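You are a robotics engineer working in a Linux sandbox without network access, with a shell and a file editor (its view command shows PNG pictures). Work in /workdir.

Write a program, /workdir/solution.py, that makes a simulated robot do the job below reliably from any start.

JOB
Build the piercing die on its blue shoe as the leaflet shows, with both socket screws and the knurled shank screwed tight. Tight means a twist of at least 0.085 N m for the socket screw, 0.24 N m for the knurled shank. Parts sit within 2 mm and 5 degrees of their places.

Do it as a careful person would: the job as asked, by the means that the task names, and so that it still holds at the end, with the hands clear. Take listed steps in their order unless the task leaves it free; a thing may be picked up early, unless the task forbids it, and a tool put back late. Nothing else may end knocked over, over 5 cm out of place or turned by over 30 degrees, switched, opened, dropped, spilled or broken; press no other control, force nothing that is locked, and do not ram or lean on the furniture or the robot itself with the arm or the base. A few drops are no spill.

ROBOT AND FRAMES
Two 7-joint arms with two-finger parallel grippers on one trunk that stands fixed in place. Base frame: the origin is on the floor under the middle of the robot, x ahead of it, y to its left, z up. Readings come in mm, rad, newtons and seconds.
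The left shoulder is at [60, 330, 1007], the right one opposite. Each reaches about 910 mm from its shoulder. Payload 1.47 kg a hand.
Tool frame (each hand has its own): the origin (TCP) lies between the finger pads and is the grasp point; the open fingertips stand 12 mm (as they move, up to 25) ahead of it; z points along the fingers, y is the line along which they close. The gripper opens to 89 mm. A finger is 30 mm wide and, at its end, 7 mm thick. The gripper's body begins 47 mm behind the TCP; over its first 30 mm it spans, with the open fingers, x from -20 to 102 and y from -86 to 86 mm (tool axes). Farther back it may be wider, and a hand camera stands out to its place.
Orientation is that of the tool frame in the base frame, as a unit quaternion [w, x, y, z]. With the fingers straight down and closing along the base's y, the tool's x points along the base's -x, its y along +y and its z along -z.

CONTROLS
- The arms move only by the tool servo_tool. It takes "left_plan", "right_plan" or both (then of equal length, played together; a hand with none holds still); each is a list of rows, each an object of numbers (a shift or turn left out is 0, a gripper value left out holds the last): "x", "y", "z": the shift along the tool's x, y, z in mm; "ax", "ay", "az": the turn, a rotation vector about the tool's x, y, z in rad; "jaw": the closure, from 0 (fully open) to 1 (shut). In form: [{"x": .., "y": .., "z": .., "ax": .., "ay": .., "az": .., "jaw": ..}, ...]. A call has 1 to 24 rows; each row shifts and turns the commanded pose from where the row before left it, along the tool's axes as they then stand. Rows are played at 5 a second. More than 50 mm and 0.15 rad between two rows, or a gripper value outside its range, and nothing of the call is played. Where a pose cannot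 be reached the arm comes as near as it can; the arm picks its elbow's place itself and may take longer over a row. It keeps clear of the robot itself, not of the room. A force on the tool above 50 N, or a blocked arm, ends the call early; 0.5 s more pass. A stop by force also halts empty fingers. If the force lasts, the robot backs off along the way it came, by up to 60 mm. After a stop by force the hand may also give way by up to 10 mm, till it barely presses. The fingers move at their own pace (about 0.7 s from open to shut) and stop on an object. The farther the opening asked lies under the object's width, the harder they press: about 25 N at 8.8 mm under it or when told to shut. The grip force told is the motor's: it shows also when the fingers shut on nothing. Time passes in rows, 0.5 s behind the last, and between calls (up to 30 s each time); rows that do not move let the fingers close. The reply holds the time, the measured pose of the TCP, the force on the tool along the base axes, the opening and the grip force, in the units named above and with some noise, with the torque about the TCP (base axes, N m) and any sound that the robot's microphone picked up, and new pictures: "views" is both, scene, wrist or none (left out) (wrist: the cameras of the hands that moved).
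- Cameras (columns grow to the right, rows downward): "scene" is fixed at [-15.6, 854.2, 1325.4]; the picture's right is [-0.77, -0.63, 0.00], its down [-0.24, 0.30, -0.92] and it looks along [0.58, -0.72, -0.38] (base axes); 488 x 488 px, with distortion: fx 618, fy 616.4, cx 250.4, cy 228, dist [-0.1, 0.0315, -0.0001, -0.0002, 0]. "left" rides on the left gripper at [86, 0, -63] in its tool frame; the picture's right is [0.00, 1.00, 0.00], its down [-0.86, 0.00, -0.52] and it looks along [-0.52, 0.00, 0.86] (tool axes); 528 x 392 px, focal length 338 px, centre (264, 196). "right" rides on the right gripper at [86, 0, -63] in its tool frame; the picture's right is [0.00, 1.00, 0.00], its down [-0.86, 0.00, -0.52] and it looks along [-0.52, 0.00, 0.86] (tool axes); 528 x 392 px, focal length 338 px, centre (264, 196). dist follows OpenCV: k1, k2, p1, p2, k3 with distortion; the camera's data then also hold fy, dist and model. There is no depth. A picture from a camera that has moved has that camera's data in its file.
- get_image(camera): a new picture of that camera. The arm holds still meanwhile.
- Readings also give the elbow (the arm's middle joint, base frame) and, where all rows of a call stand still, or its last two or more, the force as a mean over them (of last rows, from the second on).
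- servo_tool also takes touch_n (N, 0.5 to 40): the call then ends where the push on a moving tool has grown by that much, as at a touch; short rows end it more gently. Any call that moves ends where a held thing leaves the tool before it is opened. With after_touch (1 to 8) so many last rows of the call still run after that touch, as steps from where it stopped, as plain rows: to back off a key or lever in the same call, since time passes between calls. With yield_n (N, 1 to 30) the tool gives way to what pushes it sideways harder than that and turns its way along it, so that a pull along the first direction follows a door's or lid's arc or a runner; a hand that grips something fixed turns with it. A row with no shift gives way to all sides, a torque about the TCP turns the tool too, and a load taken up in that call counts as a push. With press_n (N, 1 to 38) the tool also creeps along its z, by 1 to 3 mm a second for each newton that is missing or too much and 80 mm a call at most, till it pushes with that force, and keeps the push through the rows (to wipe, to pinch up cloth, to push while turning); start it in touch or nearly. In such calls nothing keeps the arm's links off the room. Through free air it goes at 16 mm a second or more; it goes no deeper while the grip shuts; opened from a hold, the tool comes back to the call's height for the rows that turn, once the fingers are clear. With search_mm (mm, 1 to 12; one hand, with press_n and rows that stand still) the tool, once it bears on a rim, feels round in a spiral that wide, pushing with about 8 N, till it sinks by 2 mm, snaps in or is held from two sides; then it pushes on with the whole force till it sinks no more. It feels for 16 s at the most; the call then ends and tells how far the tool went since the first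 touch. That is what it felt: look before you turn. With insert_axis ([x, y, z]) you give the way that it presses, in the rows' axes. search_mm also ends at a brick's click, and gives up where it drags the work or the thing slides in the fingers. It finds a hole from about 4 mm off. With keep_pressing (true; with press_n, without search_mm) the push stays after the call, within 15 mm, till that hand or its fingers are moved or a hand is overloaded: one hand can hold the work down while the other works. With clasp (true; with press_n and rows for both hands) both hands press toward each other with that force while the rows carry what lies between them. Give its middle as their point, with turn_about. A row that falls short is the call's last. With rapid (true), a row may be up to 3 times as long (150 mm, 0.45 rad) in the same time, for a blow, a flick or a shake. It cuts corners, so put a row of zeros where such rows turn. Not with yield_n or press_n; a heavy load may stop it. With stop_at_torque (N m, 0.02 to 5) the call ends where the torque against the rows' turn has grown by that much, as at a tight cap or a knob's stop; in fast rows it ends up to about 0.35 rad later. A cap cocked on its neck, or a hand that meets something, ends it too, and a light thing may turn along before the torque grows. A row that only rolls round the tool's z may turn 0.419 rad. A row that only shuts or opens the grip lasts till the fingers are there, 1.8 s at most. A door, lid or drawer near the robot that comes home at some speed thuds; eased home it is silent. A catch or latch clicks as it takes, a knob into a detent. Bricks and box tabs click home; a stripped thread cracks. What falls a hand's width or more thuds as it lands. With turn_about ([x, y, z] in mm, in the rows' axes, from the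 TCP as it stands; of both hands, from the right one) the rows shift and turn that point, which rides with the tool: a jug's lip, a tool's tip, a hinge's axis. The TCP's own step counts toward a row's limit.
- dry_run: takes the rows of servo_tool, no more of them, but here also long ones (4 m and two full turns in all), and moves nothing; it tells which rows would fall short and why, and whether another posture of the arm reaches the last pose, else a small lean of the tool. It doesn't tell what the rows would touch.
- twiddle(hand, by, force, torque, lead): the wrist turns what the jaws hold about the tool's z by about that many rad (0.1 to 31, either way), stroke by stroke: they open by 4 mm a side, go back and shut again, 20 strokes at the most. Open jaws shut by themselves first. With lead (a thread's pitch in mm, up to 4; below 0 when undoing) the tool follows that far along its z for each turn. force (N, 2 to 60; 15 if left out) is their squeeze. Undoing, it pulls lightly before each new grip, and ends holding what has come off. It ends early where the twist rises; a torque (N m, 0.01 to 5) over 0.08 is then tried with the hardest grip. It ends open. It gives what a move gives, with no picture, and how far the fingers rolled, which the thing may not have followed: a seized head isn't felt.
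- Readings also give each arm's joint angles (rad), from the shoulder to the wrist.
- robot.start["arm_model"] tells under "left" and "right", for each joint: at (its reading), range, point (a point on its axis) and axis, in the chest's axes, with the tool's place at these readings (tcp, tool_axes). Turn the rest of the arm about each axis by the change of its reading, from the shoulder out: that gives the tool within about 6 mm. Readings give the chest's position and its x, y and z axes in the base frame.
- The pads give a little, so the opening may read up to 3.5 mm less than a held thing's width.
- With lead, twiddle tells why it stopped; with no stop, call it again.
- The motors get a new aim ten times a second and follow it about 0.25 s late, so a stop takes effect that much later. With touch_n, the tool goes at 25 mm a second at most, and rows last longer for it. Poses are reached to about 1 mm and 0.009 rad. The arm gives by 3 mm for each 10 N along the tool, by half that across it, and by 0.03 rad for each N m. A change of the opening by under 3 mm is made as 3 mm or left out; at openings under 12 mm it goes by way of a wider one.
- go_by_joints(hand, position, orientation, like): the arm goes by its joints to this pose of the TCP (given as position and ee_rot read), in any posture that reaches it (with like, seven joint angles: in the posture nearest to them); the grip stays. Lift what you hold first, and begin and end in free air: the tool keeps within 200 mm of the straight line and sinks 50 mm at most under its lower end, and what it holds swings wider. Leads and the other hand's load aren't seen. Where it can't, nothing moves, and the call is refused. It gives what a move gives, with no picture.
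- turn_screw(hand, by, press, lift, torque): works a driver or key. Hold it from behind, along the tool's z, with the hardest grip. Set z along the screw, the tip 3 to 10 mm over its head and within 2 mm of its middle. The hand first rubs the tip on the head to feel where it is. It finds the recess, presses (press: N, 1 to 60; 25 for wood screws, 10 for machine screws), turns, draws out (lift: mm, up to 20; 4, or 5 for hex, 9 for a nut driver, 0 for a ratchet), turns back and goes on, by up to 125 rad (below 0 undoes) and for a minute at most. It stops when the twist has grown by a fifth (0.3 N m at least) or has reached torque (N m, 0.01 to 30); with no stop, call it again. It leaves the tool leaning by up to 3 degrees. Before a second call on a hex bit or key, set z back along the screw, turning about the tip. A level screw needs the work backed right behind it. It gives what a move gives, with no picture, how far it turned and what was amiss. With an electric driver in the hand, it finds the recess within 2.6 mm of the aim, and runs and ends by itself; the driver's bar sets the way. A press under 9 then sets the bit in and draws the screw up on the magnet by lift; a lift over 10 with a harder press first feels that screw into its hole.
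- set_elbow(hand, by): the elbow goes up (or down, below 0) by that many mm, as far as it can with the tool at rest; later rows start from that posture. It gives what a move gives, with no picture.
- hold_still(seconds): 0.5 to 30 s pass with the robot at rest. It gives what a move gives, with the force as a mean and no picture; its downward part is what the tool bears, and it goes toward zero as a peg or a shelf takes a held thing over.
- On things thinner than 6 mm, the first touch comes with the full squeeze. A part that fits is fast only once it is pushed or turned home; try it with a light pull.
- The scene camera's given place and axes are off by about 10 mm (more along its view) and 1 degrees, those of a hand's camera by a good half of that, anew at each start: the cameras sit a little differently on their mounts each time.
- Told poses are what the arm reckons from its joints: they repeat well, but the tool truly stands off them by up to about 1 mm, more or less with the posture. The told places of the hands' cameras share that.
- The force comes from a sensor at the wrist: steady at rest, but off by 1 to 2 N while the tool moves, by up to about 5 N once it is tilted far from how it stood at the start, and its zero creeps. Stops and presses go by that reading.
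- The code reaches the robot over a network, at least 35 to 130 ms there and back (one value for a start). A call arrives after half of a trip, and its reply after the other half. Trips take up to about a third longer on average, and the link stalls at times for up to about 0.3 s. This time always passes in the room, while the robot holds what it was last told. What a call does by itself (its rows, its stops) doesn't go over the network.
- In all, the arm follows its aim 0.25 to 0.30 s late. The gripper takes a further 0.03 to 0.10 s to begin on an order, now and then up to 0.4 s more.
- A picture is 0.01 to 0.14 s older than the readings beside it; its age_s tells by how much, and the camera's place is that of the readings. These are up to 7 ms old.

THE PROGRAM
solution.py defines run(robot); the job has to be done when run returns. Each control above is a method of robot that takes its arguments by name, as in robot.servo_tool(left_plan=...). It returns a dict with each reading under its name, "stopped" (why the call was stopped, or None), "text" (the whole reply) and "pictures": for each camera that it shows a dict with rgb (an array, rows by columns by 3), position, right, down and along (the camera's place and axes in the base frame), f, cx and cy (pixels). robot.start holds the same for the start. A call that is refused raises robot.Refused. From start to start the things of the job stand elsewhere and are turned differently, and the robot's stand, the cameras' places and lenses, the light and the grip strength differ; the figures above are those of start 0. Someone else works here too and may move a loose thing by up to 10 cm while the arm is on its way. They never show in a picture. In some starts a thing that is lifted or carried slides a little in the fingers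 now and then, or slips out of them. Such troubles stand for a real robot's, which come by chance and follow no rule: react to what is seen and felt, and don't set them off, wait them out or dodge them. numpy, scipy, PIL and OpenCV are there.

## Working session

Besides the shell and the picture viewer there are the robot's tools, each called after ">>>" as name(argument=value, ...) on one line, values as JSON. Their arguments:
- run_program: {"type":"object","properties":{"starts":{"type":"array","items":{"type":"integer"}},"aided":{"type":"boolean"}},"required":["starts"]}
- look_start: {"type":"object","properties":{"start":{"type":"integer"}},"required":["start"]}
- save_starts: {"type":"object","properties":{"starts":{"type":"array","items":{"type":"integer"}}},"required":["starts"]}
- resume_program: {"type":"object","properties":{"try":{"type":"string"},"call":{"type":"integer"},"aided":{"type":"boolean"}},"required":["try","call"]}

Start 0 reads:
t: 0.0
left_position: [438.4, 148.5, 1004.1]
left_ee_rot: [0.0, 0.0, 1.0, 0.0]
left_ft_force: [0.0, 0.0, 0.0]
left_torque: [0.0, 0.0, 0.0]
left_width: 88.8
left_grasp_force: 0.2
left_joint angles: [0.695, -0.194, -0.229, 2.136, -0.047, 1.196, -2.655]
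left_elbow: [63.0, 343.0, 1304.1]
right_position: [442.6, -135.4, 1036.5]
right_ee_rot: [0.0, 0.0, 1.0, 0.0]
right_ft_force: [0.0, 0.0, 0.0]
right_torque: [0.0, 0.0, 0.0]
right_width: 88.8
right_grasp_force: 0.1
right_joint angles: [0.96, -0.188, -0.449, 2.023, -0.084, 1.29, -2.601]
right_elbow: [74.0, -350.0, 1304.1]
chest position: [0.1, -0.1, 1007.0]
chest axes: [[1.0, 0.0, 0.0], [0.0, 1.0, 0.0], [0.0, 0.0, 1.0]]
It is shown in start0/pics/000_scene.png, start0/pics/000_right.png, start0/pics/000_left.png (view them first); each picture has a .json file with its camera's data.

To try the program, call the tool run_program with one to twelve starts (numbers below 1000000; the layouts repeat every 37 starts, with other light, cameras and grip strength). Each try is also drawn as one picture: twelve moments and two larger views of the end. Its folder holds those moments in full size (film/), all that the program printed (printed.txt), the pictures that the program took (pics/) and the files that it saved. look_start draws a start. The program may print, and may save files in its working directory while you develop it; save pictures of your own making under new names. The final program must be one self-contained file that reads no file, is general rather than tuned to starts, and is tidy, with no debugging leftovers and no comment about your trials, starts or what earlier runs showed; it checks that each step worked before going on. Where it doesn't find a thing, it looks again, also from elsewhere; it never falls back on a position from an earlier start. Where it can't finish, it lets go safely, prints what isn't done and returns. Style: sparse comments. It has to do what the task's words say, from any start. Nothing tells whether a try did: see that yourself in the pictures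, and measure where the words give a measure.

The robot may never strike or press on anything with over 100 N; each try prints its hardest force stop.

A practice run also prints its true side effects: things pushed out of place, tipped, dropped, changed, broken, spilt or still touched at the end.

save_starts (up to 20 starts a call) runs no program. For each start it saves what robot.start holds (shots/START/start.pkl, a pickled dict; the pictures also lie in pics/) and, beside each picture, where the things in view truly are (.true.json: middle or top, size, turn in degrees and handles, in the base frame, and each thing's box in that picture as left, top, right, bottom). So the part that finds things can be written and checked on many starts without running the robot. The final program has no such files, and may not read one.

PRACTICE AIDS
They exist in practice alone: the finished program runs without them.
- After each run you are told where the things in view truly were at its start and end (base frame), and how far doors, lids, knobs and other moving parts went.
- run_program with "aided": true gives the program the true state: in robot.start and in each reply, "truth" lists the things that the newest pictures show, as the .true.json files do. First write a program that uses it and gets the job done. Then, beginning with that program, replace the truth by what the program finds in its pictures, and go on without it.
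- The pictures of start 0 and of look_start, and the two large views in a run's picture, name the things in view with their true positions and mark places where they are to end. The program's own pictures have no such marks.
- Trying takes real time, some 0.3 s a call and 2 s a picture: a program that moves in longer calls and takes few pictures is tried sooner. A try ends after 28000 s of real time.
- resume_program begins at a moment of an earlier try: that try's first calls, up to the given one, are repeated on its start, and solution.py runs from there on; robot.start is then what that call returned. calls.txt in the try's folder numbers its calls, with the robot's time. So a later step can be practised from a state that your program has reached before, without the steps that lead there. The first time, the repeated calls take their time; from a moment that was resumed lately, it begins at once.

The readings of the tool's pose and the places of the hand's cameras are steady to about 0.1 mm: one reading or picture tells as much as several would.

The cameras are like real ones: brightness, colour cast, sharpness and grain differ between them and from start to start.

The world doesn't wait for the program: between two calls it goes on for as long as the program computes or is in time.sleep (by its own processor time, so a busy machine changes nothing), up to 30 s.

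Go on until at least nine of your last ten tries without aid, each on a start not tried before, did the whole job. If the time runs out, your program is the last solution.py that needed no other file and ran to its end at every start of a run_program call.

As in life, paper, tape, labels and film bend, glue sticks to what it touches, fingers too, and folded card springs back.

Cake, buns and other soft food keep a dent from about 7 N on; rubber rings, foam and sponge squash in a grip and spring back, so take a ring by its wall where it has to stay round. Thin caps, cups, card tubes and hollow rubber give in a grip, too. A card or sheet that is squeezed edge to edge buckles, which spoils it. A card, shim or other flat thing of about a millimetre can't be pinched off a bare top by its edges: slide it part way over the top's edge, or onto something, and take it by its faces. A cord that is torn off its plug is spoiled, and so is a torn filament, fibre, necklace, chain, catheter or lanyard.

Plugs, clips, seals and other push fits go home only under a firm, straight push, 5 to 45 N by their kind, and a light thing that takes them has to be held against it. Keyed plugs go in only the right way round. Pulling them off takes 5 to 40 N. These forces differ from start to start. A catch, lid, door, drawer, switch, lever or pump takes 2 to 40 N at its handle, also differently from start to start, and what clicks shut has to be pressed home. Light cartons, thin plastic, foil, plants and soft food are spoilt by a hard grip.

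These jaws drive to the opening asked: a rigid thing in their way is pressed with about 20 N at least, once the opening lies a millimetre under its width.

```bash
cd /workdir; ls -laR . | head -50; cat start0/pics/*.json; nproc; python3 -c "import cv2, scipy, numpy, sys; print(cv2.__version__, scipy.__version__, numpy.__version__, sys.version)"
```

```text
.:
total 16
drwxr-xr-x  4 agent agent 4096 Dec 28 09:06 .
drwxr-xr-x 22 root  root  4096 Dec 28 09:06 ..
drwxr-xr-x  2 agent agent 4096 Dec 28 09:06 pics
drwxr-xr-x  3 agent agent 4096 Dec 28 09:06 start0

./pics:
total 8
drwxr-xr-x 2 agent agent 4096 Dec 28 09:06 .
drwxr-xr-x 4 agent agent 4096 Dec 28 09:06 ..

./start0:
total 12
drwxr-xr-x 3 agent agent 4096 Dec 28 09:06 .
drwxr-xr-x 4 agent agent 4096 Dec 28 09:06 ..
drwxr-xr-x 2 agent agent 4096 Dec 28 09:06 pics

./start0/pics:
total 832
drwxr-xr-x 2 agent agent   4096 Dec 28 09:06 .
drwxr-xr-x 3 agent agent   4096 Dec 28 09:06 ..
-rw-r--r-- 1 agent agent    193 Jan  1  1970 000_left.json
-rw-r--r-- 1 agent agent 248302 Jan  1  1970 000_left.png
-rw-r--r-- 1 agent agent    192 Jan  1  1970 000_right.json
-rw-r--r-- 1 agent agent 253581 Jan  1  1970 000_right.png
-rw-r--r-- 1 agent agent    273 Jan  1  1970 000_scene.json
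-rw-r--r-- 1 agent agent 326839 Jan  1  1970 000_scene.png
{"position": [352.4, 148.7, 1067.1], "right": [-0.0006, 1.0, 0.0004], "down": [0.8564, 0.0003, 0.5165], "along": [0.5165, 0.0007, -0.8564], "f": 338.0, "cx": 264.0, "cy": 196.0, "age_s": 0.034}{"position": [356.7, -134.5, 1100.5], "right": [-0.0003, 1.0, 0.0007], "down": [0.8561, -0.0, 0.5168], "along": [0.5168, 0.0008, -0.8561], "f": 338.0, "cx": 264.0, "cy": 196.0, "age_s": 0.043}{"position": [-15.6, 854.2, 1325.4], "right": [-0.7743, -0.6328, 0.0], "down": [-0.2422, 0.2963, -0.9239], "along": [0.5846, -0.7154, -0.3827], "f": 618.0, "cx": 250.4, "cy": 228.0, "fy": 616.4, "dist": [-0.1, 0.0315, -0.0001, -0.0002, 0], "model": "radial", "age_s": 0.13}2
4.12.0 1.16.1 2.3.5 3.13.15 (main, Aug  5 2026, 12:25:43) [GCC 15.3.0]
```

View /workdir/start0/pics/000_scene.png

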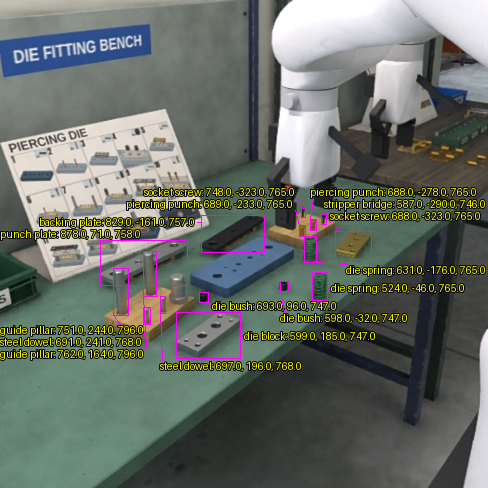

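View /workdir/start0/pics/000_right.png

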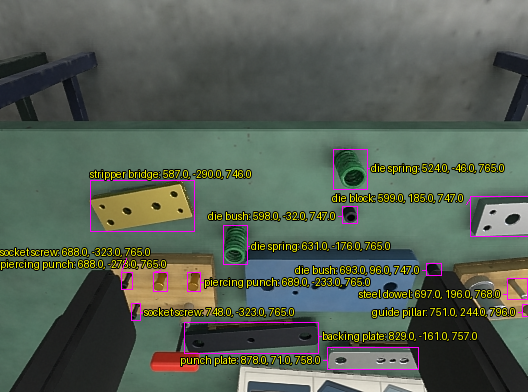

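View /workdir/start0/pics/000_left.png

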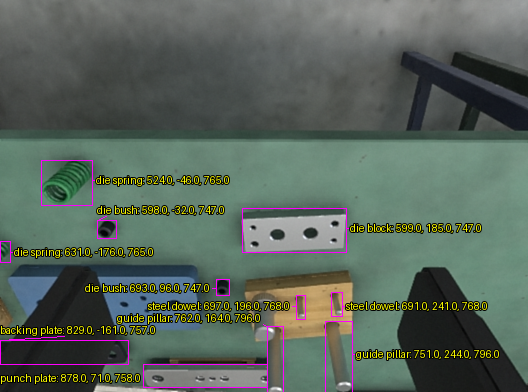

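>>> save_starts(starts=[0,1,2,3,4,5,6,7,8,9,10,11,12,13,14,15,16,17,18,19])

```text
shots/0: start.pkl, pics/000_scene.true.json, pics/000_right.true.json, pics/000_left.true.json
shots/1: start.pkl, pics/000_scene.true.json, pics/000_right.true.json, pics/000_left.true.json
shots/2: start.pkl, pics/000_scene.true.json, pics/000_right.true.json, pics/000_left.true.json
shots/3: start.pkl, pics/000_scene.true.json, pics/000_right.true.json, pics/000_left.true.json
shots/4: start.pkl, pics/000_scene.true.json, pics/000_right.true.json, pics/000_left.true.json
shots/5: start.pkl, pics/000_scene.true.json, pics/000_right.true.json, pics/000_left.true.json
shots/6: start.pkl, pics/000_scene.true.json, pics/000_right.true.json, pics/000_left.true.json
shots/7: start.pkl, pics/000_scene.true.json, pics/000_right.true.json, pics/000_left.true.json
shots/8: start.pkl, pics/000_scene.true.json, pics/000_right.true.json, pics/000_left.true.json
shots/9: start.pkl, pics/000_scene.true.json, pics/000_right.true.json, pics/000_left.true.json
shots/10: start.pkl, pics/000_scene.true.json, pics/000_right.true.json, pics/000_left.true.json
shots/11: start.pkl, pics/000_scene.true.json, pics/000_right.true.json, pics/000_left.true.json
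shots/12: start.pkl, pics/000_scene.true.json, pics/000_right.true.json, pics/000_left.true.json
shots/13: start.pkl, pics/000_scene.true.json, pics/000_right.true.json, pics/000_left.true.json
shots/14: start.pkl, pics/000_scene.true.json, pics/000_right.true.json, pics/000_left.true.json
shots/15: start.pkl, pics/000_scene.true.json, pics/000_right.true.json, pics/000_left.true.json
shots/16: start.pkl, pics/000_scene.true.json, pics/000_right.true.json, pics/000_left.true.json
shots/17: start.pkl, pics/000_scene.true.json, pics/000_right.true.json, pics/000_left.true.json
shots/18: start.pkl, pics/000_scene.true.json, pics/000_right.true.json, pics/000_left.true.json
shots/19: start.pkl, pics/000_scene.true.json, pics/000_right.true.json, pics/000_left.true.json
```

>>> save_starts(starts=[20,21,22,23,24,25,26,27,28,29,30,31,32,33,34,35,36])

```text
shots/20: start.pkl, pics/000_scene.true.json, pics/000_right.true.json, pics/000_left.true.json
shots/21: start.pkl, pics/000_scene.true.json, pics/000_right.true.json, pics/000_left.true.json
shots/22: start.pkl, pics/000_scene.true.json, pics/000_right.true.json, pics/000_left.true.json
shots/23: start.pkl, pics/000_scene.true.json, pics/000_right.true.json, pics/000_left.true.json
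shots/24: start.pkl, pics/000_scene.true.json, pics/000_right.true.json, pics/000_left.true.json
shots/25: start.pkl, pics/000_scene.true.json, pics/000_right.true.json, pics/000_left.true.json
shots/26: start.pkl, pics/000_scene.true.json, pics/000_right.true.json, pics/000_left.true.json
shots/27: start.pkl, pics/000_scene.true.json, pics/000_right.true.json, pics/000_left.true.json
shots/28: start.pkl, pics/000_scene.true.json, pics/000_right.true.json, pics/000_left.true.json
shots/29: start.pkl, pics/000_scene.true.json, pics/000_right.true.json, pics/000_left.true.json
shots/30: start.pkl, pics/000_scene.true.json, pics/000_right.true.json, pics/000_left.true.json
shots/31: start.pkl, pics/000_scene.true.json, pics/000_right.true.json, pics/000_left.true.json
shots/32: start.pkl, pics/000_scene.true.json, pics/000_right.true.json, pics/000_left.true.json
shots/33: start.pkl, pics/000_scene.true.json, pics/000_right.true.json, pics/000_left.true.json
shots/34: start.pkl, pics/000_scene.true.json, pics/000_right.true.json, pics/000_left.true.json
shots/35: start.pkl, pics/000_scene.true.json, pics/000_right.true.json, pics/000_left.true.json
shots/36: start.pkl, pics/000_scene.true.json, pics/000_right.true.json, pics/000_left.true.json
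```

```bash
cd /workdir; ls shots/0/pics; cat shots/0/pics/000_scene.true.json; echo; python3 -c "
import pickle
d=pickle.load(open('shots/0/start.pkl','rb'))
for k,v in d.items():
    if k=='pictures':
        for c,p in v.items(): print(c,{a:(b if a!='rgb' else b.shape) for a,b in p.items()})
    else: print(k,repr(v))
"
```

```text
000_left.json
000_left.png
000_left.true.json
000_right.json
000_right.png
000_right.true.json
000_scene.json
000_scene.png
000_scene.true.json
{"time_s": 0.0, "things": [{"name": "die block", "centre": [599.0, 185.0, 747.0], "size": [116.0, 48.0, 15.0], "yaw": -87.0, "tilt": 0, "foot_top_z": [740.0, 755.0], "box": [176, 312, 240, 358]}, {"name": "stripper bridge", "centre": [587.0, -290.0, 746.0], "size": [116.0, 48.0, 12.0], "yaw": -79.0, "tilt": 0, "foot_top_z": [740.0, 752.0], "box": [335, 231, 371, 259]}, {"name": "punch plate", "centre": [878.0, 71.0, 758.0], "size": [210.0, 46.0, 10.0], "yaw": -90.0, "tilt": 0, "foot_top_z": [753.0, 763.0], "box": [100, 240, 187, 285]}, {"name": "backing plate", "centre": [829.0, -161.0, 757.0], "size": [210.0, 46.0, 8.0], "yaw": -83.0, "tilt": 0, "foot_top_z": [753.0, 761.0], "box": [201, 215, 264, 252]}, {"name": "guide pillar", "centre": [751.0, 244.0, 796.0], "size": [18.0, 18.0, 100.0], "yaw": -82.0, "tilt": 0, "foot_top_z": [746.0, 846.0], "box": [113, 268, 128, 315]}, {"name": "die spring", "centre": [524.0, -46.0, 765.0], "size": [26.0, 26.0, 50.0], "yaw": -101.0, "tilt": 0, "foot_top_z": [740.0, 790.0], "box": [312, 272, 327, 300]}, {"name": "steel dowel", "centre": [691.0, 241.0, 768.0], "size": [8.0, 8.0, 45.0], "yaw": -82.0, "tilt": 0, "foot_top_z": [746.0, 791.0], "box": [143, 307, 150, 324]}, {"name": "die bush", "centre": [693.0, 96.0, 747.0], "size": [16.0, 16.0, 15.0], "yaw": -115.0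, "tilt": 0, "foot_top_z": [740.0, 755.0], "box": [199, 292, 208, 302]}, {"name": "piercing punch", "centre": [689.0, -233.0, 765.0], "size": [14.0, 14.0, 38.0], "yaw": -91.0, "tilt": 0, "foot_top_z": [746.0, 784.0], "box": [299, 225, 305, 236]}, {"name": "guide pillar", "centre": [762.0, 164.0, 796.0], "size": [18.0, 18.0, 100.0], "yaw": -82.0, "tilt": 0, "foot_top_z": [746.0, 846.0], "box": [143, 251, 156, 296]}, {"name": "die spring", "centre": [631.0, -176.0, 765.0], "size": [26.0, 26.0, 50.0], "yaw": -86.0, "tilt": 0, "foot_top_z": [740.0, 790.0], "box": [304, 236, 316, 262]}, {"name": "steel dowel", "centre": [697.0, 196.0, 768.0], "size": [8.0, 8.0, 45.0], "yaw": -82.0, "tilt": 0, "foot_top_z": [746.0, 791.0], "box": [160, 296, 165, 313]}, {"name": "die bush", "centre": [598.0, -32.0, 747.0], "size": [16.0, 16.0, 15.0], "yaw": -113.0, "tilt": 0, "foot_top_z": [740.0, 755.0], "box": [280, 281, 288, 291]}, {"name": "piercing punch", "centre": [688.0, -278.0, 765.0], "size": [14.0, 14.0, 38.0], "yaw": -91.0, "tilt": 0, "foot_top_z": [746.0, 784.0], "box": [310, 219, 316, 230]}, {"name": "socket screw", "centre": [688.0, -323.0, 765.0], "size": [10.0, 10.0, 38.0], "yaw": -91.0, "tilt": 0, "foot_top_z": [746.0, 784.0], "box": [321, 214, 326, 224]}, {"name": "socket screw", "centre": [748.0, -323.0, 765.0], "size": [10.0, 10.0, 38.0], "yaw": -91.0, "tilt": 0, "foot_top_z": [746.0, 784.0], "box": [301, 208, 305, 217]}]}
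stopped None
text 't: 0.0\nleft_position: [438.4, 148.5, 1004.1]\nleft_ee_rot: [0.0, 0.0, 1.0, 0.0]\nleft_ft_force: [0.0, 0.0, 0.0]\nleft_torque: [0.0, 0.0, 0.0]\nleft_width: 88.8\nleft_grasp_force: 0.2\nleft_joint angles: [0.695, -0.194, -0.229, 2.136, -0.047, 1.196, -2.655]\nleft_elbow: [63.0, 343.0, 1304.1]\nright_position: [442.6, -135.4, 1036.5]\nright_ee_rot: [0.0, 0.0, 1.0, 0.0]\nright_ft_force: [0.0, 0.0, 0.0]\nright_torque: [0.0, 0.0, 0.0]\nright_width: 88.8\nright_grasp_force: 0.1\nright_joint angles: [0.96, -0.188, -0.449, 2.023, -0.084, 1.29, -2.601]\nright_elbow: [74.0, -350.0, 1304.1]\nchest position: [0.1, -0.1, 1007.0]\nchest axes: [[1.0, 0.0, 0.0], [0.0, 1.0, 0.0], [0.0, 0.0, 1.0]]'
t 0.0
left_position [438.4, 148.5, 1004.1]
left_ee_rot [0.0, 0.0, 1.0, 0.0]
left_ft_force [0.0, 0.0, 0.0]
left_torque [0.0, 0.0, 0.0]
left_width 88.8
left_grasp_force 0.2
left_joint angles [0.695, -0.194, -0.229, 2.136, -0.047, 1.196, -2.655]
left_elbow [63.0, 343.0, 1304.1]
right_position [442.6, -135.4, 1036.5]
right_ee_rot [0.0, 0.0, 1.0, 0.0]
right_ft_force [0.0, 0.0, 0.0]
right_torque [0.0, 0.0, 0.0]
right_width 88.8
right_grasp_force 0.1
right_joint angles [0.96, -0.188, -0.449, 2.023, -0.084, 1.29, -2.601]
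right_elbow [74.0, -350.0, 1304.1]
chest position [0.1, -0.1, 1007.0]
chest axes [[1.0, 0.0, 0.0], [0.0, 1.0, 0.0], [0.0, 0.0, 1.0]]
scene {'position': array([ -15.6,  854.2, 1325.4]), 'right': array([-0.7743, -0.6328,  0.    ]), 'down': array([-0.2422,  0.2963, -0.9239]), 'along': array([ 0.5846, -0.7154, -0.3827]), 'f': 618.0, 'cx': 250.4, 'cy': 228.0, 'fy': 616.4, 'dist': array([-0.1   ,  0.0315, -0.0001, -0.0002,  0.    ]), 'model': 'radial', 'age_s': 0.13, 'rgb': (488, 488, 3)}
right {'position': array([ 356.7, -134.5, 1100.5]), 'right': array([-3.e-04,  1.e+00,  7.e-04]), 'down': array([ 0.8561, -0.    ,  0.5168]), 'along': array([ 5.168e-01,  8.000e-04, -8.561e-01]), 'f': 338.0, 'cx': 264.0, 'cy': 196.0, 'age_s': 0.043, 'rgb': (392, 528, 3)}
left {'position': array([ 352.4,  148.7, 1067.1]), 'right': array([-6.e-04,  1.e+00,  4.e-04]), 'down': array([8.564e-01, 3.000e-04, 5.165e-01]), 'along': array([ 5.165e-01,  7.000e-04, -8.564e-01]), 'f': 338.0, 'cx': 264.0, 'cy': 196.0, 'age_s': 0.034, 'rgb': (392, 528, 3)}
arm_model {'left': {'at': [0.69412, -0.19391, -0.22881, 2.13558, -0.04695, 1.1952, -2.6543], 'range': [[-3.05433, 3.05433], [-2.02458, 2.05949], [-3.05433, 3.05433], [-0.05236, 3.15905], [-3.05433, 3.05433], [-1.65806, 3.10669], [-3.05433, 3.05433]], 'point': [[60.0, 330.0, 0.0], [60.0, 330.0, 0.0], [16.6, 366.1, 287.5], [62.8, 343.2, 297.4], [371.2, 184.1, 243.8], [371.2, 184.1, 243.8], [438.4, 148.5, 146.8]], 'axis': [[0.0, 0.0, -1.0], [0.6397, 0.7686, 0.0], [0.1481, -0.1233, -0.9813], [0.452, 0.891, -0.0437], [-0.8223, 0.4351, 0.3667], [0.4677, 0.8839, 0.0], [-0.0001, 0.0001, 1.0]], 'slides': [False, False, False, False, False, False, False], 'tcp': [438.4, 148.5, -3.0], 'tool_axes': [[-1.0, -0.0005, -0.0001], [-0.0005, 1.0, -0.0001], [0.0001, -0.0001,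 -1.0]]}, 'right': {'at': [0.96028, -0.18884, -0.44838, 2.02214, -0.08465, 1.29067, -2.59967], 'range': [[-3.05433, 3.05433], [-2.02458, 2.05949], [-3.05433, 3.05433], [-0.05236, 3.15905], [-3.05433, 3.05433], [-1.65806, 3.10669], [-3.05433, 3.05433]], 'point': [[60.0, -330.0, 0.0], [60.0, -330.0, 0.0], [28.5, -375.0, 287.8], [73.8, -350.0, 296.7], [377.4, -174.7, 276.3], [377.4, -174.7, 276.3], [442.5, -135.5, 179.3]], 'axis': [[0.0, 0.0, 1.0], [-0.8194, 0.5733, 0.0], [-0.1076, -0.1537, 0.9822], [-0.4942, 0.8655, 0.0814], [0.8232, 0.496, -0.2762], [-0.5161, 0.8565, 0.0001], [0.0002, 0.0002, -1.0]], 'slides': [False, False, False, False, False, False, False], 'tcp': [442.5, -135.5, 29.5], 'tool_axes': [[-1.0, -0.0003, -0.0002], [-0.0003, 1.0, 0.0002], [0.0002, 0.0002, -1.0]]}}
```

```bash
cd /workdir; python3 -c "
from PIL import Image
im=Image.open('shots/0/pics/000_scene.png').crop((0,90,400,390)).resize((1600,1200),Image.LANCZOS); im.save('pics/a.png')
"
```

```text
(no output)
```

View /workdir/pics/a.png

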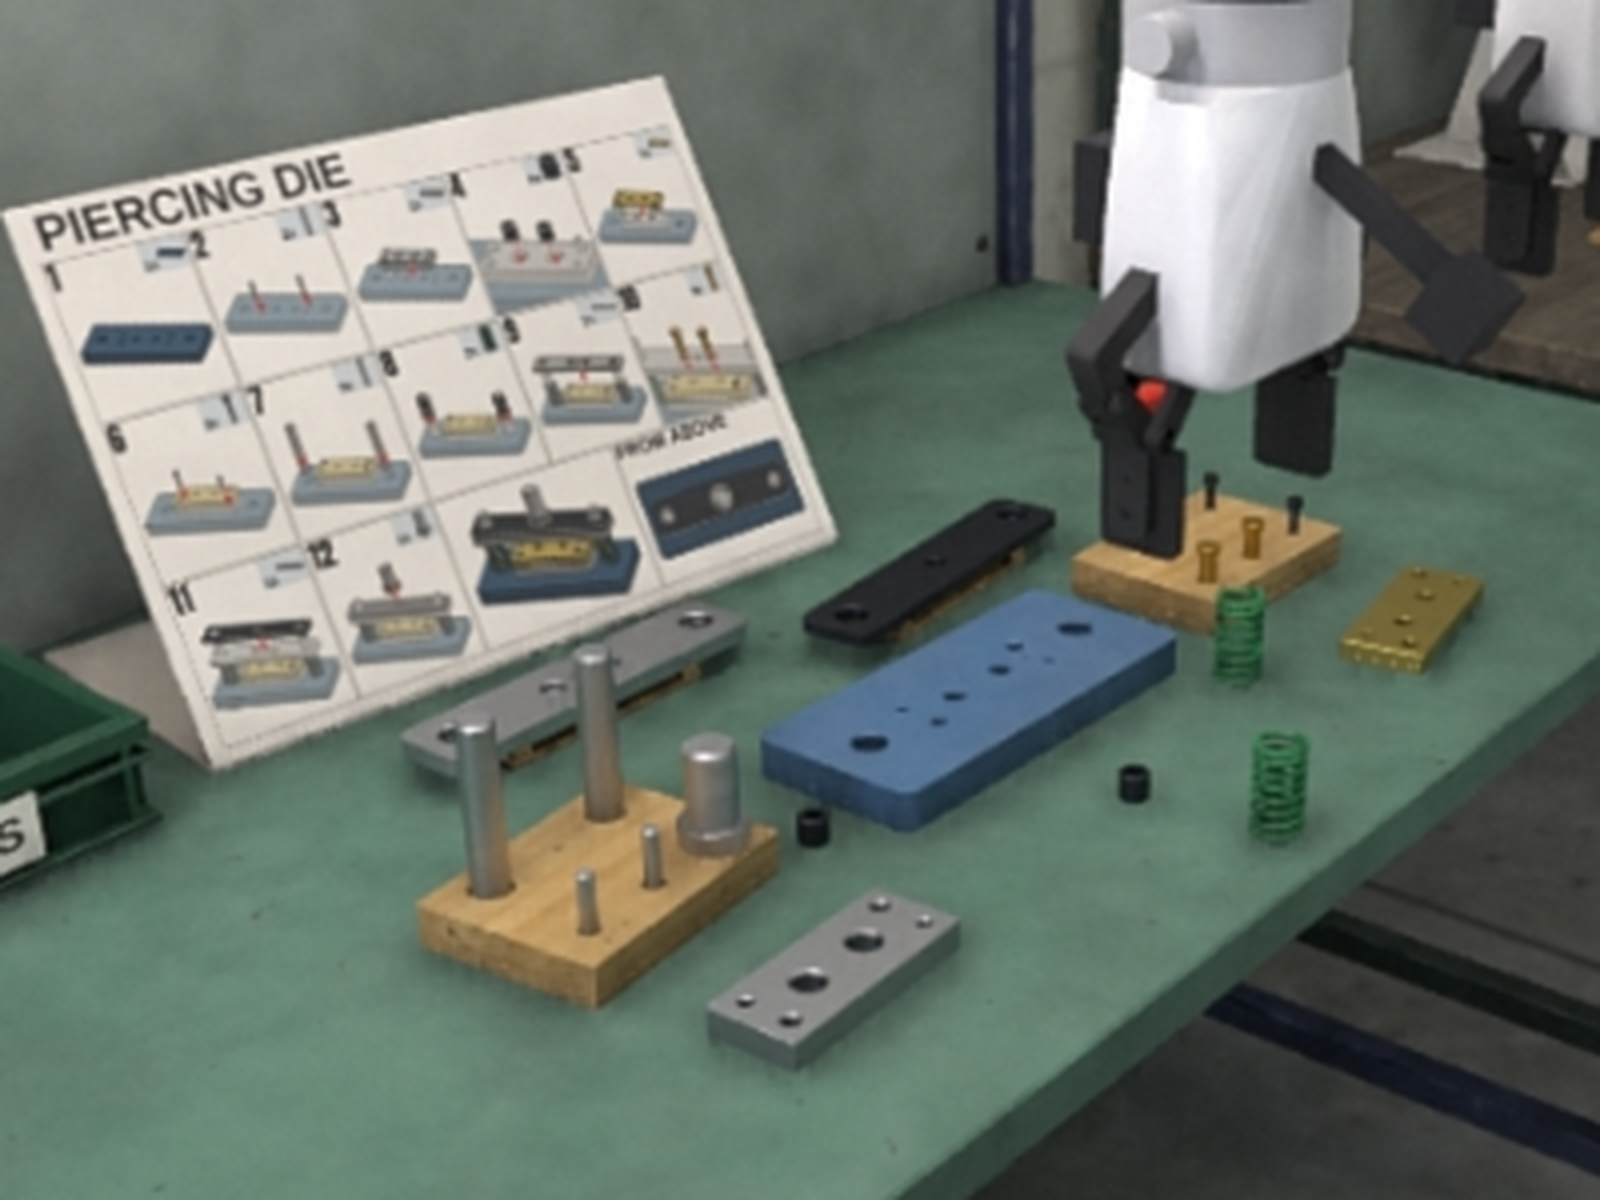

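```bash
cd /workdir; python3 -c "
from PIL import Image
for n,rng in enumerate([range(0,12),range(12,24),range(24,36)]):
    W=Image.new('RGB',(488*4,488*3))
    for i,s in enumerate(rng):
        W.paste(Image.open(f'shots/{s}/pics/000_scene.png'),((i%4)*488,(i//4)*488))
    W.save(f'pics/m{n}.png')
"
python3 - <<'E'
import json,glob,collections
allt=collections.defaultdict(list)
for s in range(37):
    seen={}
    for c in ['scene','left','right']:
        for t in json.load(open(f'/workdir/shots/{s}/pics/000_{c}.true.json'))['things']:
            seen[(t['name'],tuple(t['centre']))]=t
    print(s,collections.Counter(k[0] for k in seen).most_common() if s<2 else len(seen))
    for k,t in seen.items(): allt[k[0]].append(t)
import numpy as np
for n,ts in allt.items():
    c=np.array([t['centre'] for t in ts]); y=[t['yaw'] for t in ts]
    print(n,len(ts),c.min(0),c.max(0),min(y),max(y),set(tuple(t['size']) for t in ts), set(tuple(t.keys()) for t in ts))
E
```

```text
0 [('guide pillar', 2), ('die spring', 2), ('steel dowel', 2), ('die bush', 2), ('piercing punch', 2), ('socket screw', 2), ('die block', 1), ('stripper bridge', 1), ('punch plate', 1), ('backing plate', 1)]
1 [('guide pillar', 2), ('die spring', 2), ('steel dowel', 2), ('die bush', 2), ('piercing punch', 2), ('socket screw', 2), ('die block', 1), ('stripper bridge', 1), ('punch plate', 1), ('backing plate', 1)]
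2 16
3 16
4 16
5 16
6 16
7 16
8 16
9 16
10 16
11 16
12 16
13 16
14 16
15 16
16 16
17 16
18 16
19 16
20 16
21 16
22 16
23 16
24 16
25 16
26 16
27 16
28 16
29 16
30 16
31 16
32 16
33 16
34 16
35 16
36 16
die block 37 [537.  78. 747.] [618. 219. 747.] -113.0 -61.0 {(116.0, 48.0, 15.0)} {('name', 'centre', 'size', 'yaw', 'tilt', 'foot_top_z', 'box'), ('name', 'centre', 'size', 'yaw', 'tilt', 'foot_top_z')}
stripper bridge 37 [ 536. -313.  746.] [ 603. -236.  746.] -121.0 -54.0 {(116.0, 48.0, 12.0)} {('name', 'centre', 'size', 'yaw', 'tilt', 'foot_top_z', 'box')}
punch plate 37 [821.  48. 758.] [882. 134. 758.] -110.0 -63.0 {(210.0, 46.0, 10.0)} {('name', 'centre', 'size', 'yaw', 'tilt', 'foot_top_z', 'box'), ('name', 'centre', 'size', 'yaw', 'tilt', 'foot_top_z')}
backing plate 37 [ 800. -225.  757.] [ 884. -126.  757.] -106.0 -61.0 {(210.0, 46.0, 8.0)} {('name', 'centre', 'size', 'yaw', 'tilt', 'foot_top_z', 'box'), ('name', 'centre', 'size', 'yaw', 'tilt', 'foot_top_z')}
guide pillar 74 [706. 112. 796.] [763. 272. 796.] -116.0 -65.0 {(18.0, 18.0, 100.0)} {('name', 'centre', 'size', 'yaw', 'tilt', 'foot_top_z', 'box'), ('name', 'centre', 'size', 'yaw', 'tilt', 'foot_top_z')}
die spring 74 [ 522. -207.  765.] [709. 113. 765.] -122.0 -55.0 {(26.0, 26.0, 50.0)} {('name', 'centre', 'size', 'yaw', 'tilt', 'foot_top_z', 'box'), ('name', 'centre', 'size', 'yaw', 'tilt', 'foot_top_z')}
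steel dowel 74 [647. 152. 768.] [704. 277. 768.] -116.0 -65.0 {(8.0, 8.0, 45.0)} {('name', 'centre', 'size', 'yaw', 'tilt', 'foot_top_z', 'box'), ('name', 'centre', 'size', 'yaw', 'tilt', 'foot_top_z')}
die bush 73 [ 543. -192.  747.] [694. 105. 747.] -125.0 -54.0 {(16.0, 16.0, 15.0)} {('name', 'centre', 'size', 'yaw', 'tilt', 'foot_top_z', 'box'), ('name', 'centre', 'size', 'yaw', 'tilt', 'foot_top_z')}
piercing punch 74 [ 646. -324.  765.] [ 713. -209.  765.] -110.0 -55.0 {(14.0, 14.0, 38.0)} {('name', 'centre', 'size', 'yaw', 'tilt', 'foot_top_z', 'box'), ('name', 'centre', 'size', 'yaw', 'tilt', 'foot_top_z')}
socket screw 74 [ 644. -369.  765.] [ 783. -295.  765.] -110.0 -55.0 {(10.0, 10.0, 38.0)} {('name', 'centre', 'size', 'yaw', 'tilt', 'foot_top_z', 'box'), ('name', 'centre', 'size', 'yaw', 'tilt', 'foot_top_z')}
knurled shank 1 [678. 111. 780.] [678. 111. 780.] -76.0 -76.0 {(33.0, 33.0, 64.0)} {('name', 'centre', 'size', 'yaw', 'tilt', 'foot_top_z')}
```

View /workdir/pics/m0.png

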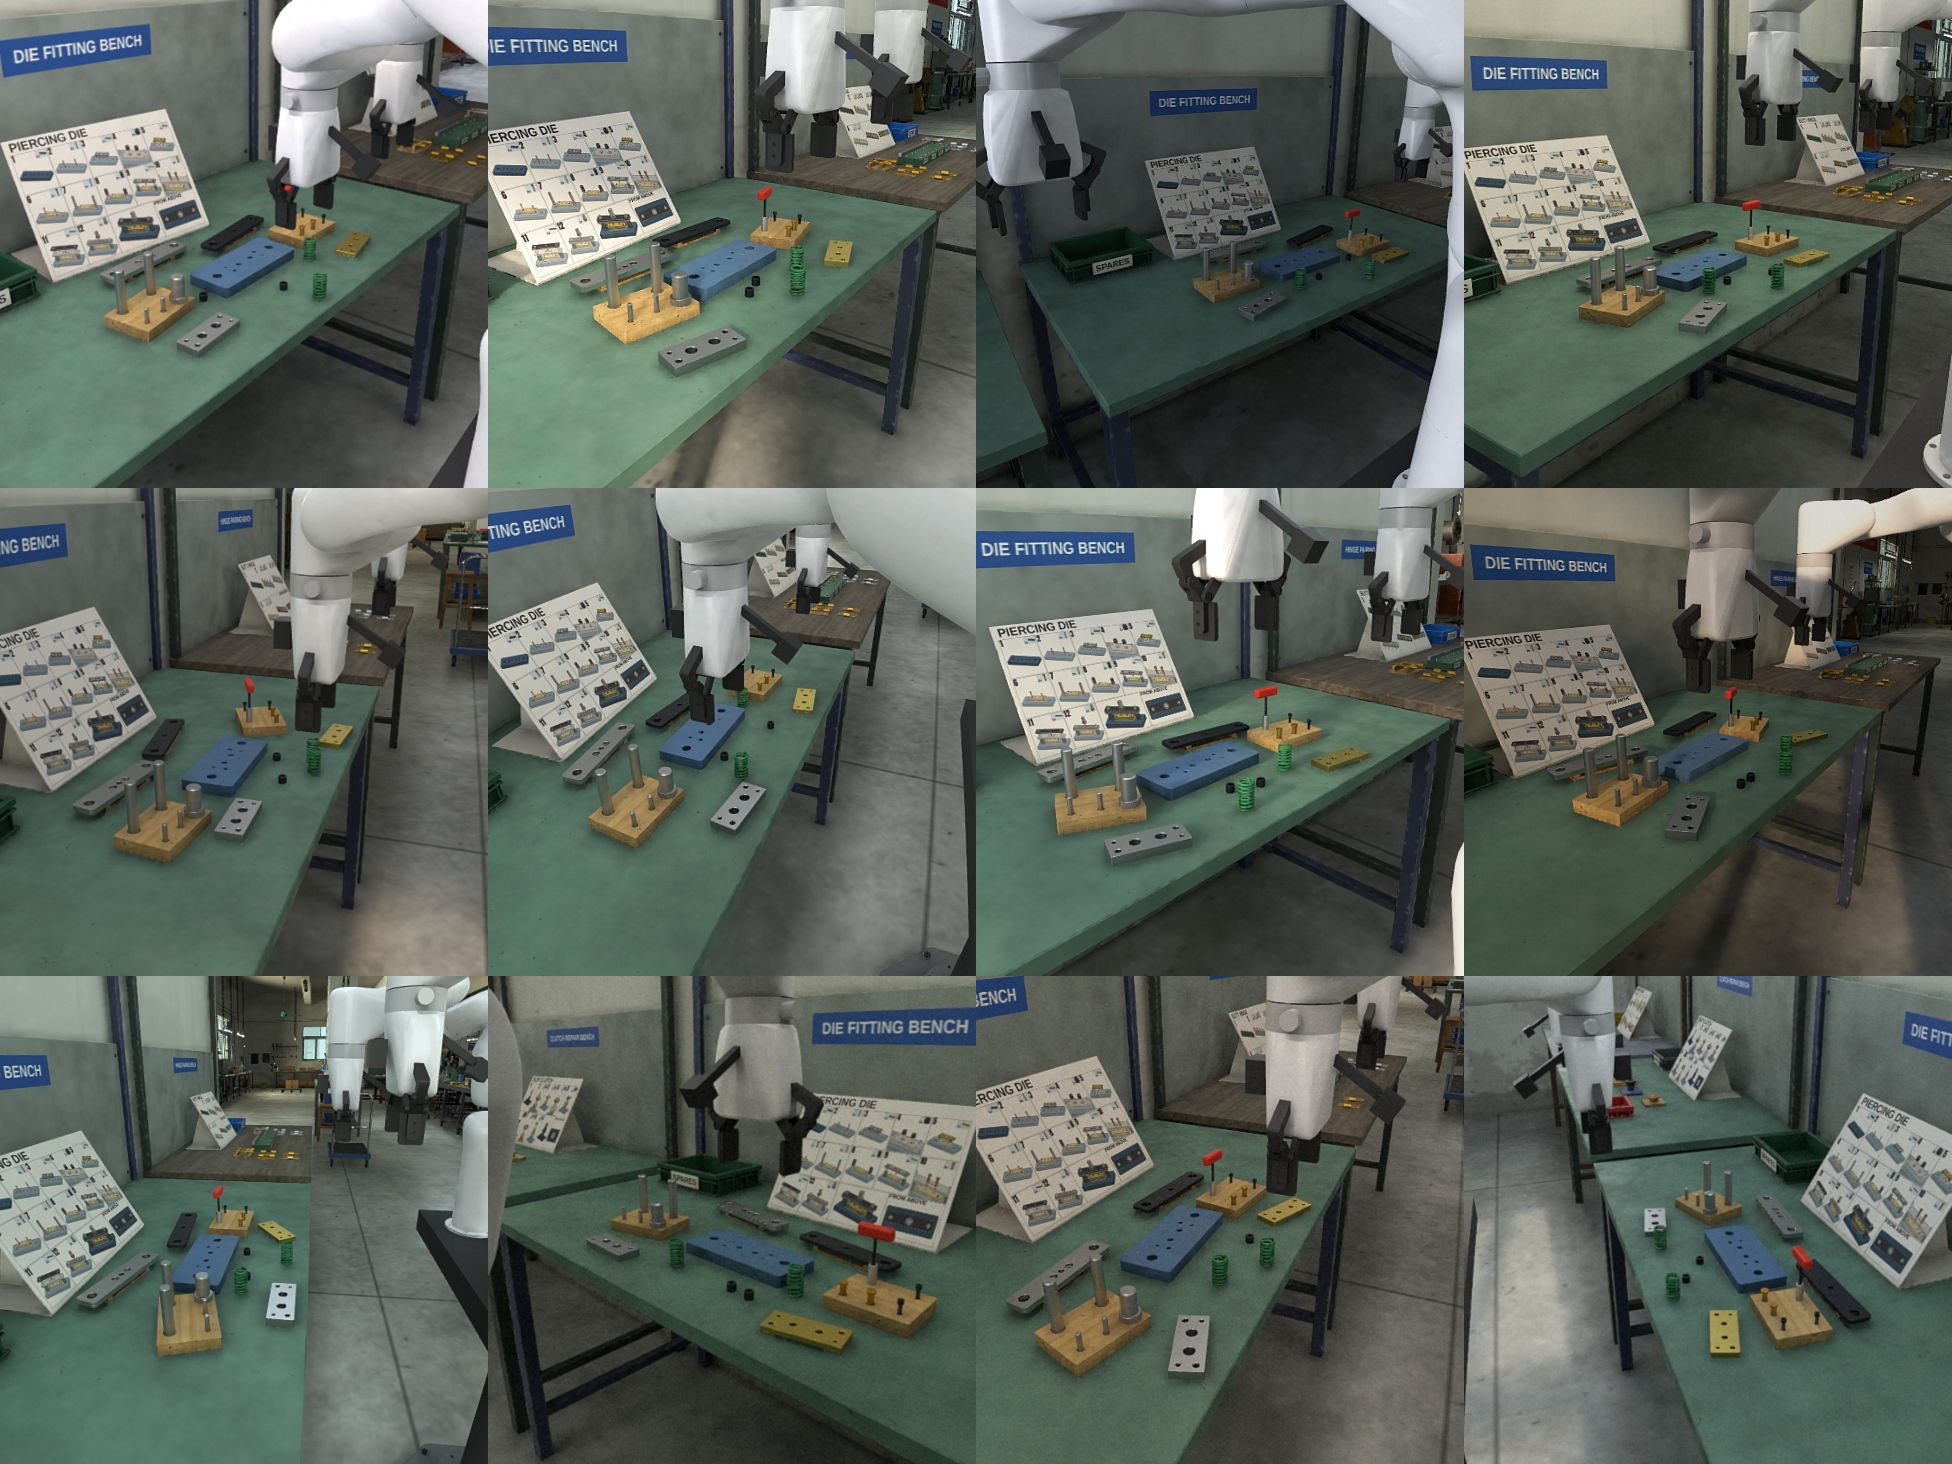

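```bash
mkdir -p /workdir/dev; cd /workdir; cat > dev/base.py <<'E'
import numpy as np, pickle, math
from scipy.spatial.transform import Rotation as Rot

def q2R(q): return Rot.from_quat([q[1],q[2],q[3],q[0]]).as_matrix()
def Rz(a): return Rot.from_rotvec([0,0,a]).as_matrix()
DOWN=np.diag([-1.,1,-1])
def down(yaw=0.,pitch=0.):
    return Rz(math.radians(yaw))@DOWN@Rot.from_rotvec([0,math.radians(pitch),0]).as_matrix()
class R:
    def __init__(s,robot):
        s.r=robot; s.last=robot.start; s.shots=[]
    def pose(s,h): return np.array(s.last[h+'_position']),q2R(s.last[h+'_ee_rot'])
    def rows(s,h,p,Rm,step=45,turn=0.14):
        p0,R0=s.pose(h); p=np.array(p,float)
        rv=Rot.from_matrix(R0.T@Rm).as_rotvec()
        n=max(1,int(np.ceil(max(np.linalg.norm(p-p0)/step,np.linalg.norm(rv)/turn))))
        out=[]
        for i in range(n):
            Ri=R0@Rot.from_rotvec(rv*i/n).as_matrix()
            d=Ri.T@(p-p0)/n
            out.append(dict(x=d[0],y=d[1],z=d[2],ax=rv[0]/n,ay=rv[1]/n,az=rv[2]/n))
        return [{k:float(v) for k,v in r.items()} for r in out]
    def go(s,h,p,Rm,**kw):
        rows=s.rows(h,p,Rm)
        while rows:
            s.last=s.r.servo_tool(**{h+'_plan':rows[:24]},**kw); rows=rows[24:]
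        pp,RR=s.pose(h)
        print('go',h,np.round(p,1),'err',np.round(pp-p,2),np.round(Rot.from_matrix(RR@Rm.T).as_rotvec(),4),s.last['stopped'],s.last['t'],s.last[h+'_ft_force'])
    def shot(s,h,tag=''):
        r=s.r.get_image(camera=h)
        s.shots.append(dict(tag=tag,hand=h,pic=r['pictures'][h],reply={k:v for k,v in r.items() if k!='pictures'},last={k:v for k,v in s.last.items() if k!='pictures'}))
        return r
    def save(s): pickle.dump(s.shots,open('shots.pkl','wb'))
E
cat dev/base.py > solution.py; cat >> solution.py <<'E'
def run(robot):
    a=R(robot)
    print(robot.start.get('truth'))
    a.go('left',[450,300,1000],down())
    a.go('right',[720,-30,960],down()); r=a.shot('right'); print(r['text']); print(r.keys())
    a.go('right',[850,-30,960],down(0,-35)); a.shot('right')
    a.go('right',[850,-30,960],down(0,35)); a.shot('right')
    for p in ([690,-30,860],[690,-30,800],[580,-290,820],[720,-280,920],[830,-160,860],[860,70,860]):
        a.go('right',p,down()); a.shot('right')
    a.go('right',[500,-300,1000],down())
    for p in ([720,190,950],[700,190,890],[600,185,890],[600,185,810]):
        a.go('left',p,down()); a.shot('left')
    a.save()
E
```

```text
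(no output)
```

>>> run_program(starts=[0], aided=true)

```text
start 0: the program ran to its end; ended at 27 s after 28 calls; force stops 0; side effects: none; picture: runs/003_start0/film.png
truly, at the start (base frame, mm): die block middle [599.0, 185.0, 747.0], turned -87.0 degrees; stripper bridge middle [587.0, -290.0, 746.0], turned -79.0 degrees; punch plate middle [878.0, 71.0, 758.0], turned -90.0 degrees; backing plate middle [829.0, -161.0, 757.0], turned -83.0 degrees; guide pillar middle [751.0, 244.0, 796.0], turned -82.0 degrees; die spring middle [524.0, -46.0, 765.0], turned -101.0 degrees; steel dowel middle [691.0, 241.0, 768.0], turned -82.0 degrees; die bush middle [693.0, 96.0, 747.0], turned -115.0 degrees; piercing punch middle [689.0, -233.0, 765.0], turned -91.0 degrees; guide pillar middle [762.0, 164.0, 796.0], turned -82.0 degrees; die spring middle [631.0, -176.0, 765.0], turned -86.0 degrees; steel dowel middle [697.0, 196.0, 768.0], turned -82.0 degrees; die bush middle [598.0, -32.0, 747.0], turned -113.0 degrees; piercing punch middle [688.0, -278.0, 765.0], turned -91.0 degrees; socket screw middle [688.0, -323.0, 765.0], turned -91.0 degrees; socket screw middle [748.0, -323.0, 765.0], turned -91.0 degrees
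truly, at the end (base frame, mm): die block middle [599.0, 185.0, 747.0], turned -87.0 degrees; stripper bridge middle [587.0, -290.0, 746.0], turned -79.0 degrees; punch plate middle [878.0, 71.0, 758.0], turned -90.0 degrees; backing plate middle [829.0, -161.0, 757.0], turned -83.0 degrees; guide pillar middle [751.0, 244.0, 796.0], turned -82.0 degrees; die spring middle [524.0, -46.0, 765.0], turned -101.0 degrees; steel dowel middle [691.0, 241.0, 768.0], turned -82.0 degrees; die bush middle [693.0, 96.0, 747.0], turned -115.0 degrees; piercing punch middle [689.0, -233.0, 765.0], turned -91.0 degrees; guide pillar middle [762.0, 164.0, 796.0], turned -82.0 degrees; die spring middle [631.0, -176.0, 765.0], turned -86.0 degrees; steel dowel middle [697.0, 196.0, 768.0], turned -82.0 degrees; die bush middle [598.0, -32.0, 747.0], turned -113.0 degrees; piercing punch middle [688.0, -278.0, 765.0], turned -91.0 degrees; socket screw middle [688.0, -323.0, 765.0], turned -91.0 degrees; socket screw middle [748.0, -323.0, 765.0], turned -91.0 degrees
foot_top_z': [746.0, 784.0]}, {'name': 'guide pillar', 'centre': [762.0, 164.0, 796.0], 'size': [18.0, 18.0, 100.0], 'yaw': -82.0, 'tilt': 0, 'foot_top_z': [746.0, 846.0]}, {'name': 'die spring', 'centre': [631.0, -176.0, 765.0], 'size': [26.0, 26.0, 50.0], 'yaw': -86.0, 'tilt': 0, 'foot_top_z': [740.0, 790.0]}, {'name': 'steel dowel', 'centre': [697.0, 196.0, 768.0], 'size': [8.0, 8.0, 45.0], 'yaw': -82.0, 'tilt': 0, 'foot_top_z': [746.0, 791.0]}, {'name': 'die bush', 'centre': [598.0, -32.0, 747.0], 'size': [16.0, 16.0, 15.0], 'yaw': -113.0, 'tilt': 0, 'foot_top_z': [740.0, 755.0]}, {'name': 'piercing punch', 'centre': [688.0, -278.0, 765.0], 'size': [14.0, 14.0, 38.0], 'yaw': -91.0, 'tilt': 0, 'foot_top_z': [746.0,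 784.0]}, {'name': 'socket screw', 'centre': [688.0, -323.0, 765.0], 'size': [10.0, 10.0, 38.0], 'yaw': -91.0, 'tilt': 0, 'foot_top_z': [746.0, 784.0]}, {'name': 'socket screw', 'centre': [748.0, -323.0, 765.0], 'size': [10.0, 10.0, 38.0], 'yaw': -91.0, 'tilt': 0, 'foot_top_z': [746.0, 784.0]}]
go left [ 450  300 1000] err [-0.3  1.1  0.4] [-0.002  0.     0.002] None 1.6 [-0.1, -0.3, 0.3]
go right [720 -30 960] err [-31.5 -13.2   7.4] [ 0.    -0.002 -0.002] None 4.0 [-0.1, 0.4, 0.3]
taken
dict_keys(['stopped', 'text', 'taken', 'truth', 'pictures'])
go right [850 -30 960] err [-56.3  -4.3   2.4] [0.0007 0.202  0.0044] None 5.6 [-0.6, 0.7, -0.2]
go right [850 -30 960] err [-56.6  -4.3   2.4] [ 0.0059 -1.0155  0.0047] None 6.7 [-1.0, 1.3, 0.7]
go right [690 -30 860] err [ 0.5 -0.5  0.6] [ 0.002 -0.002 -0.002] None 9.1 [0.0, -0.1, -0.2]
go right [690 -30 800] err [-0.4  0.6 -1. ] [-0.004  0.002 -0.002] None 10.4 [0.1, -0.3, -0.3]
go right [ 580 -290  820] err [0.4 0.9 0.7] [0.006 0.    0.002] None 12.7 [-0.2, 0.4, 0.0]
go right [ 720 -280  920] err [ 0.1 -1.4 -1.2] [-0.002  0.002 -0.002] None 14.3 [-0.1, -0.1, 0.0]
go right [ 830 -160  860] err [-65.9 -71.6  35. ] [-0.004 -0.002  0.   ] None 15.8 [-0.1, -0.1, -0.2]
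go right [860  70 860] err [ -96.3 -299.5   34.9] [-0.002 -0.002 -0.002] None 16.9 [0.0, -0.1, -0.1]
go right [ 500 -300 1000] err [-0.5 -0.8 -0.8] [ 0.    -0.002  0.   ] None 19.6 [-0.1, -0.1, -0.3]
go left [720 190 950] err [-0.3  0.8  1.7] [0. 0. 0.] None 22.4 [0.2, 0.1, 0.1]
go left [700 190 890] err [ 0.1  0.1 -1.3] [0. 0. 0.] None 24.4 [0.3, -0.1, 0.3]
go left [600 185 890] err [-0.7 -0.1 -0.2] [ 0.    -0.004  0.   ] None 25.8 [0.1, 0.1, 0.2]
go left [600 185 810] err [-0.3  0.2 -0.7] [0.    0.006 0.   ] None 27.1 [0.3, 0.1, 0.0]
```

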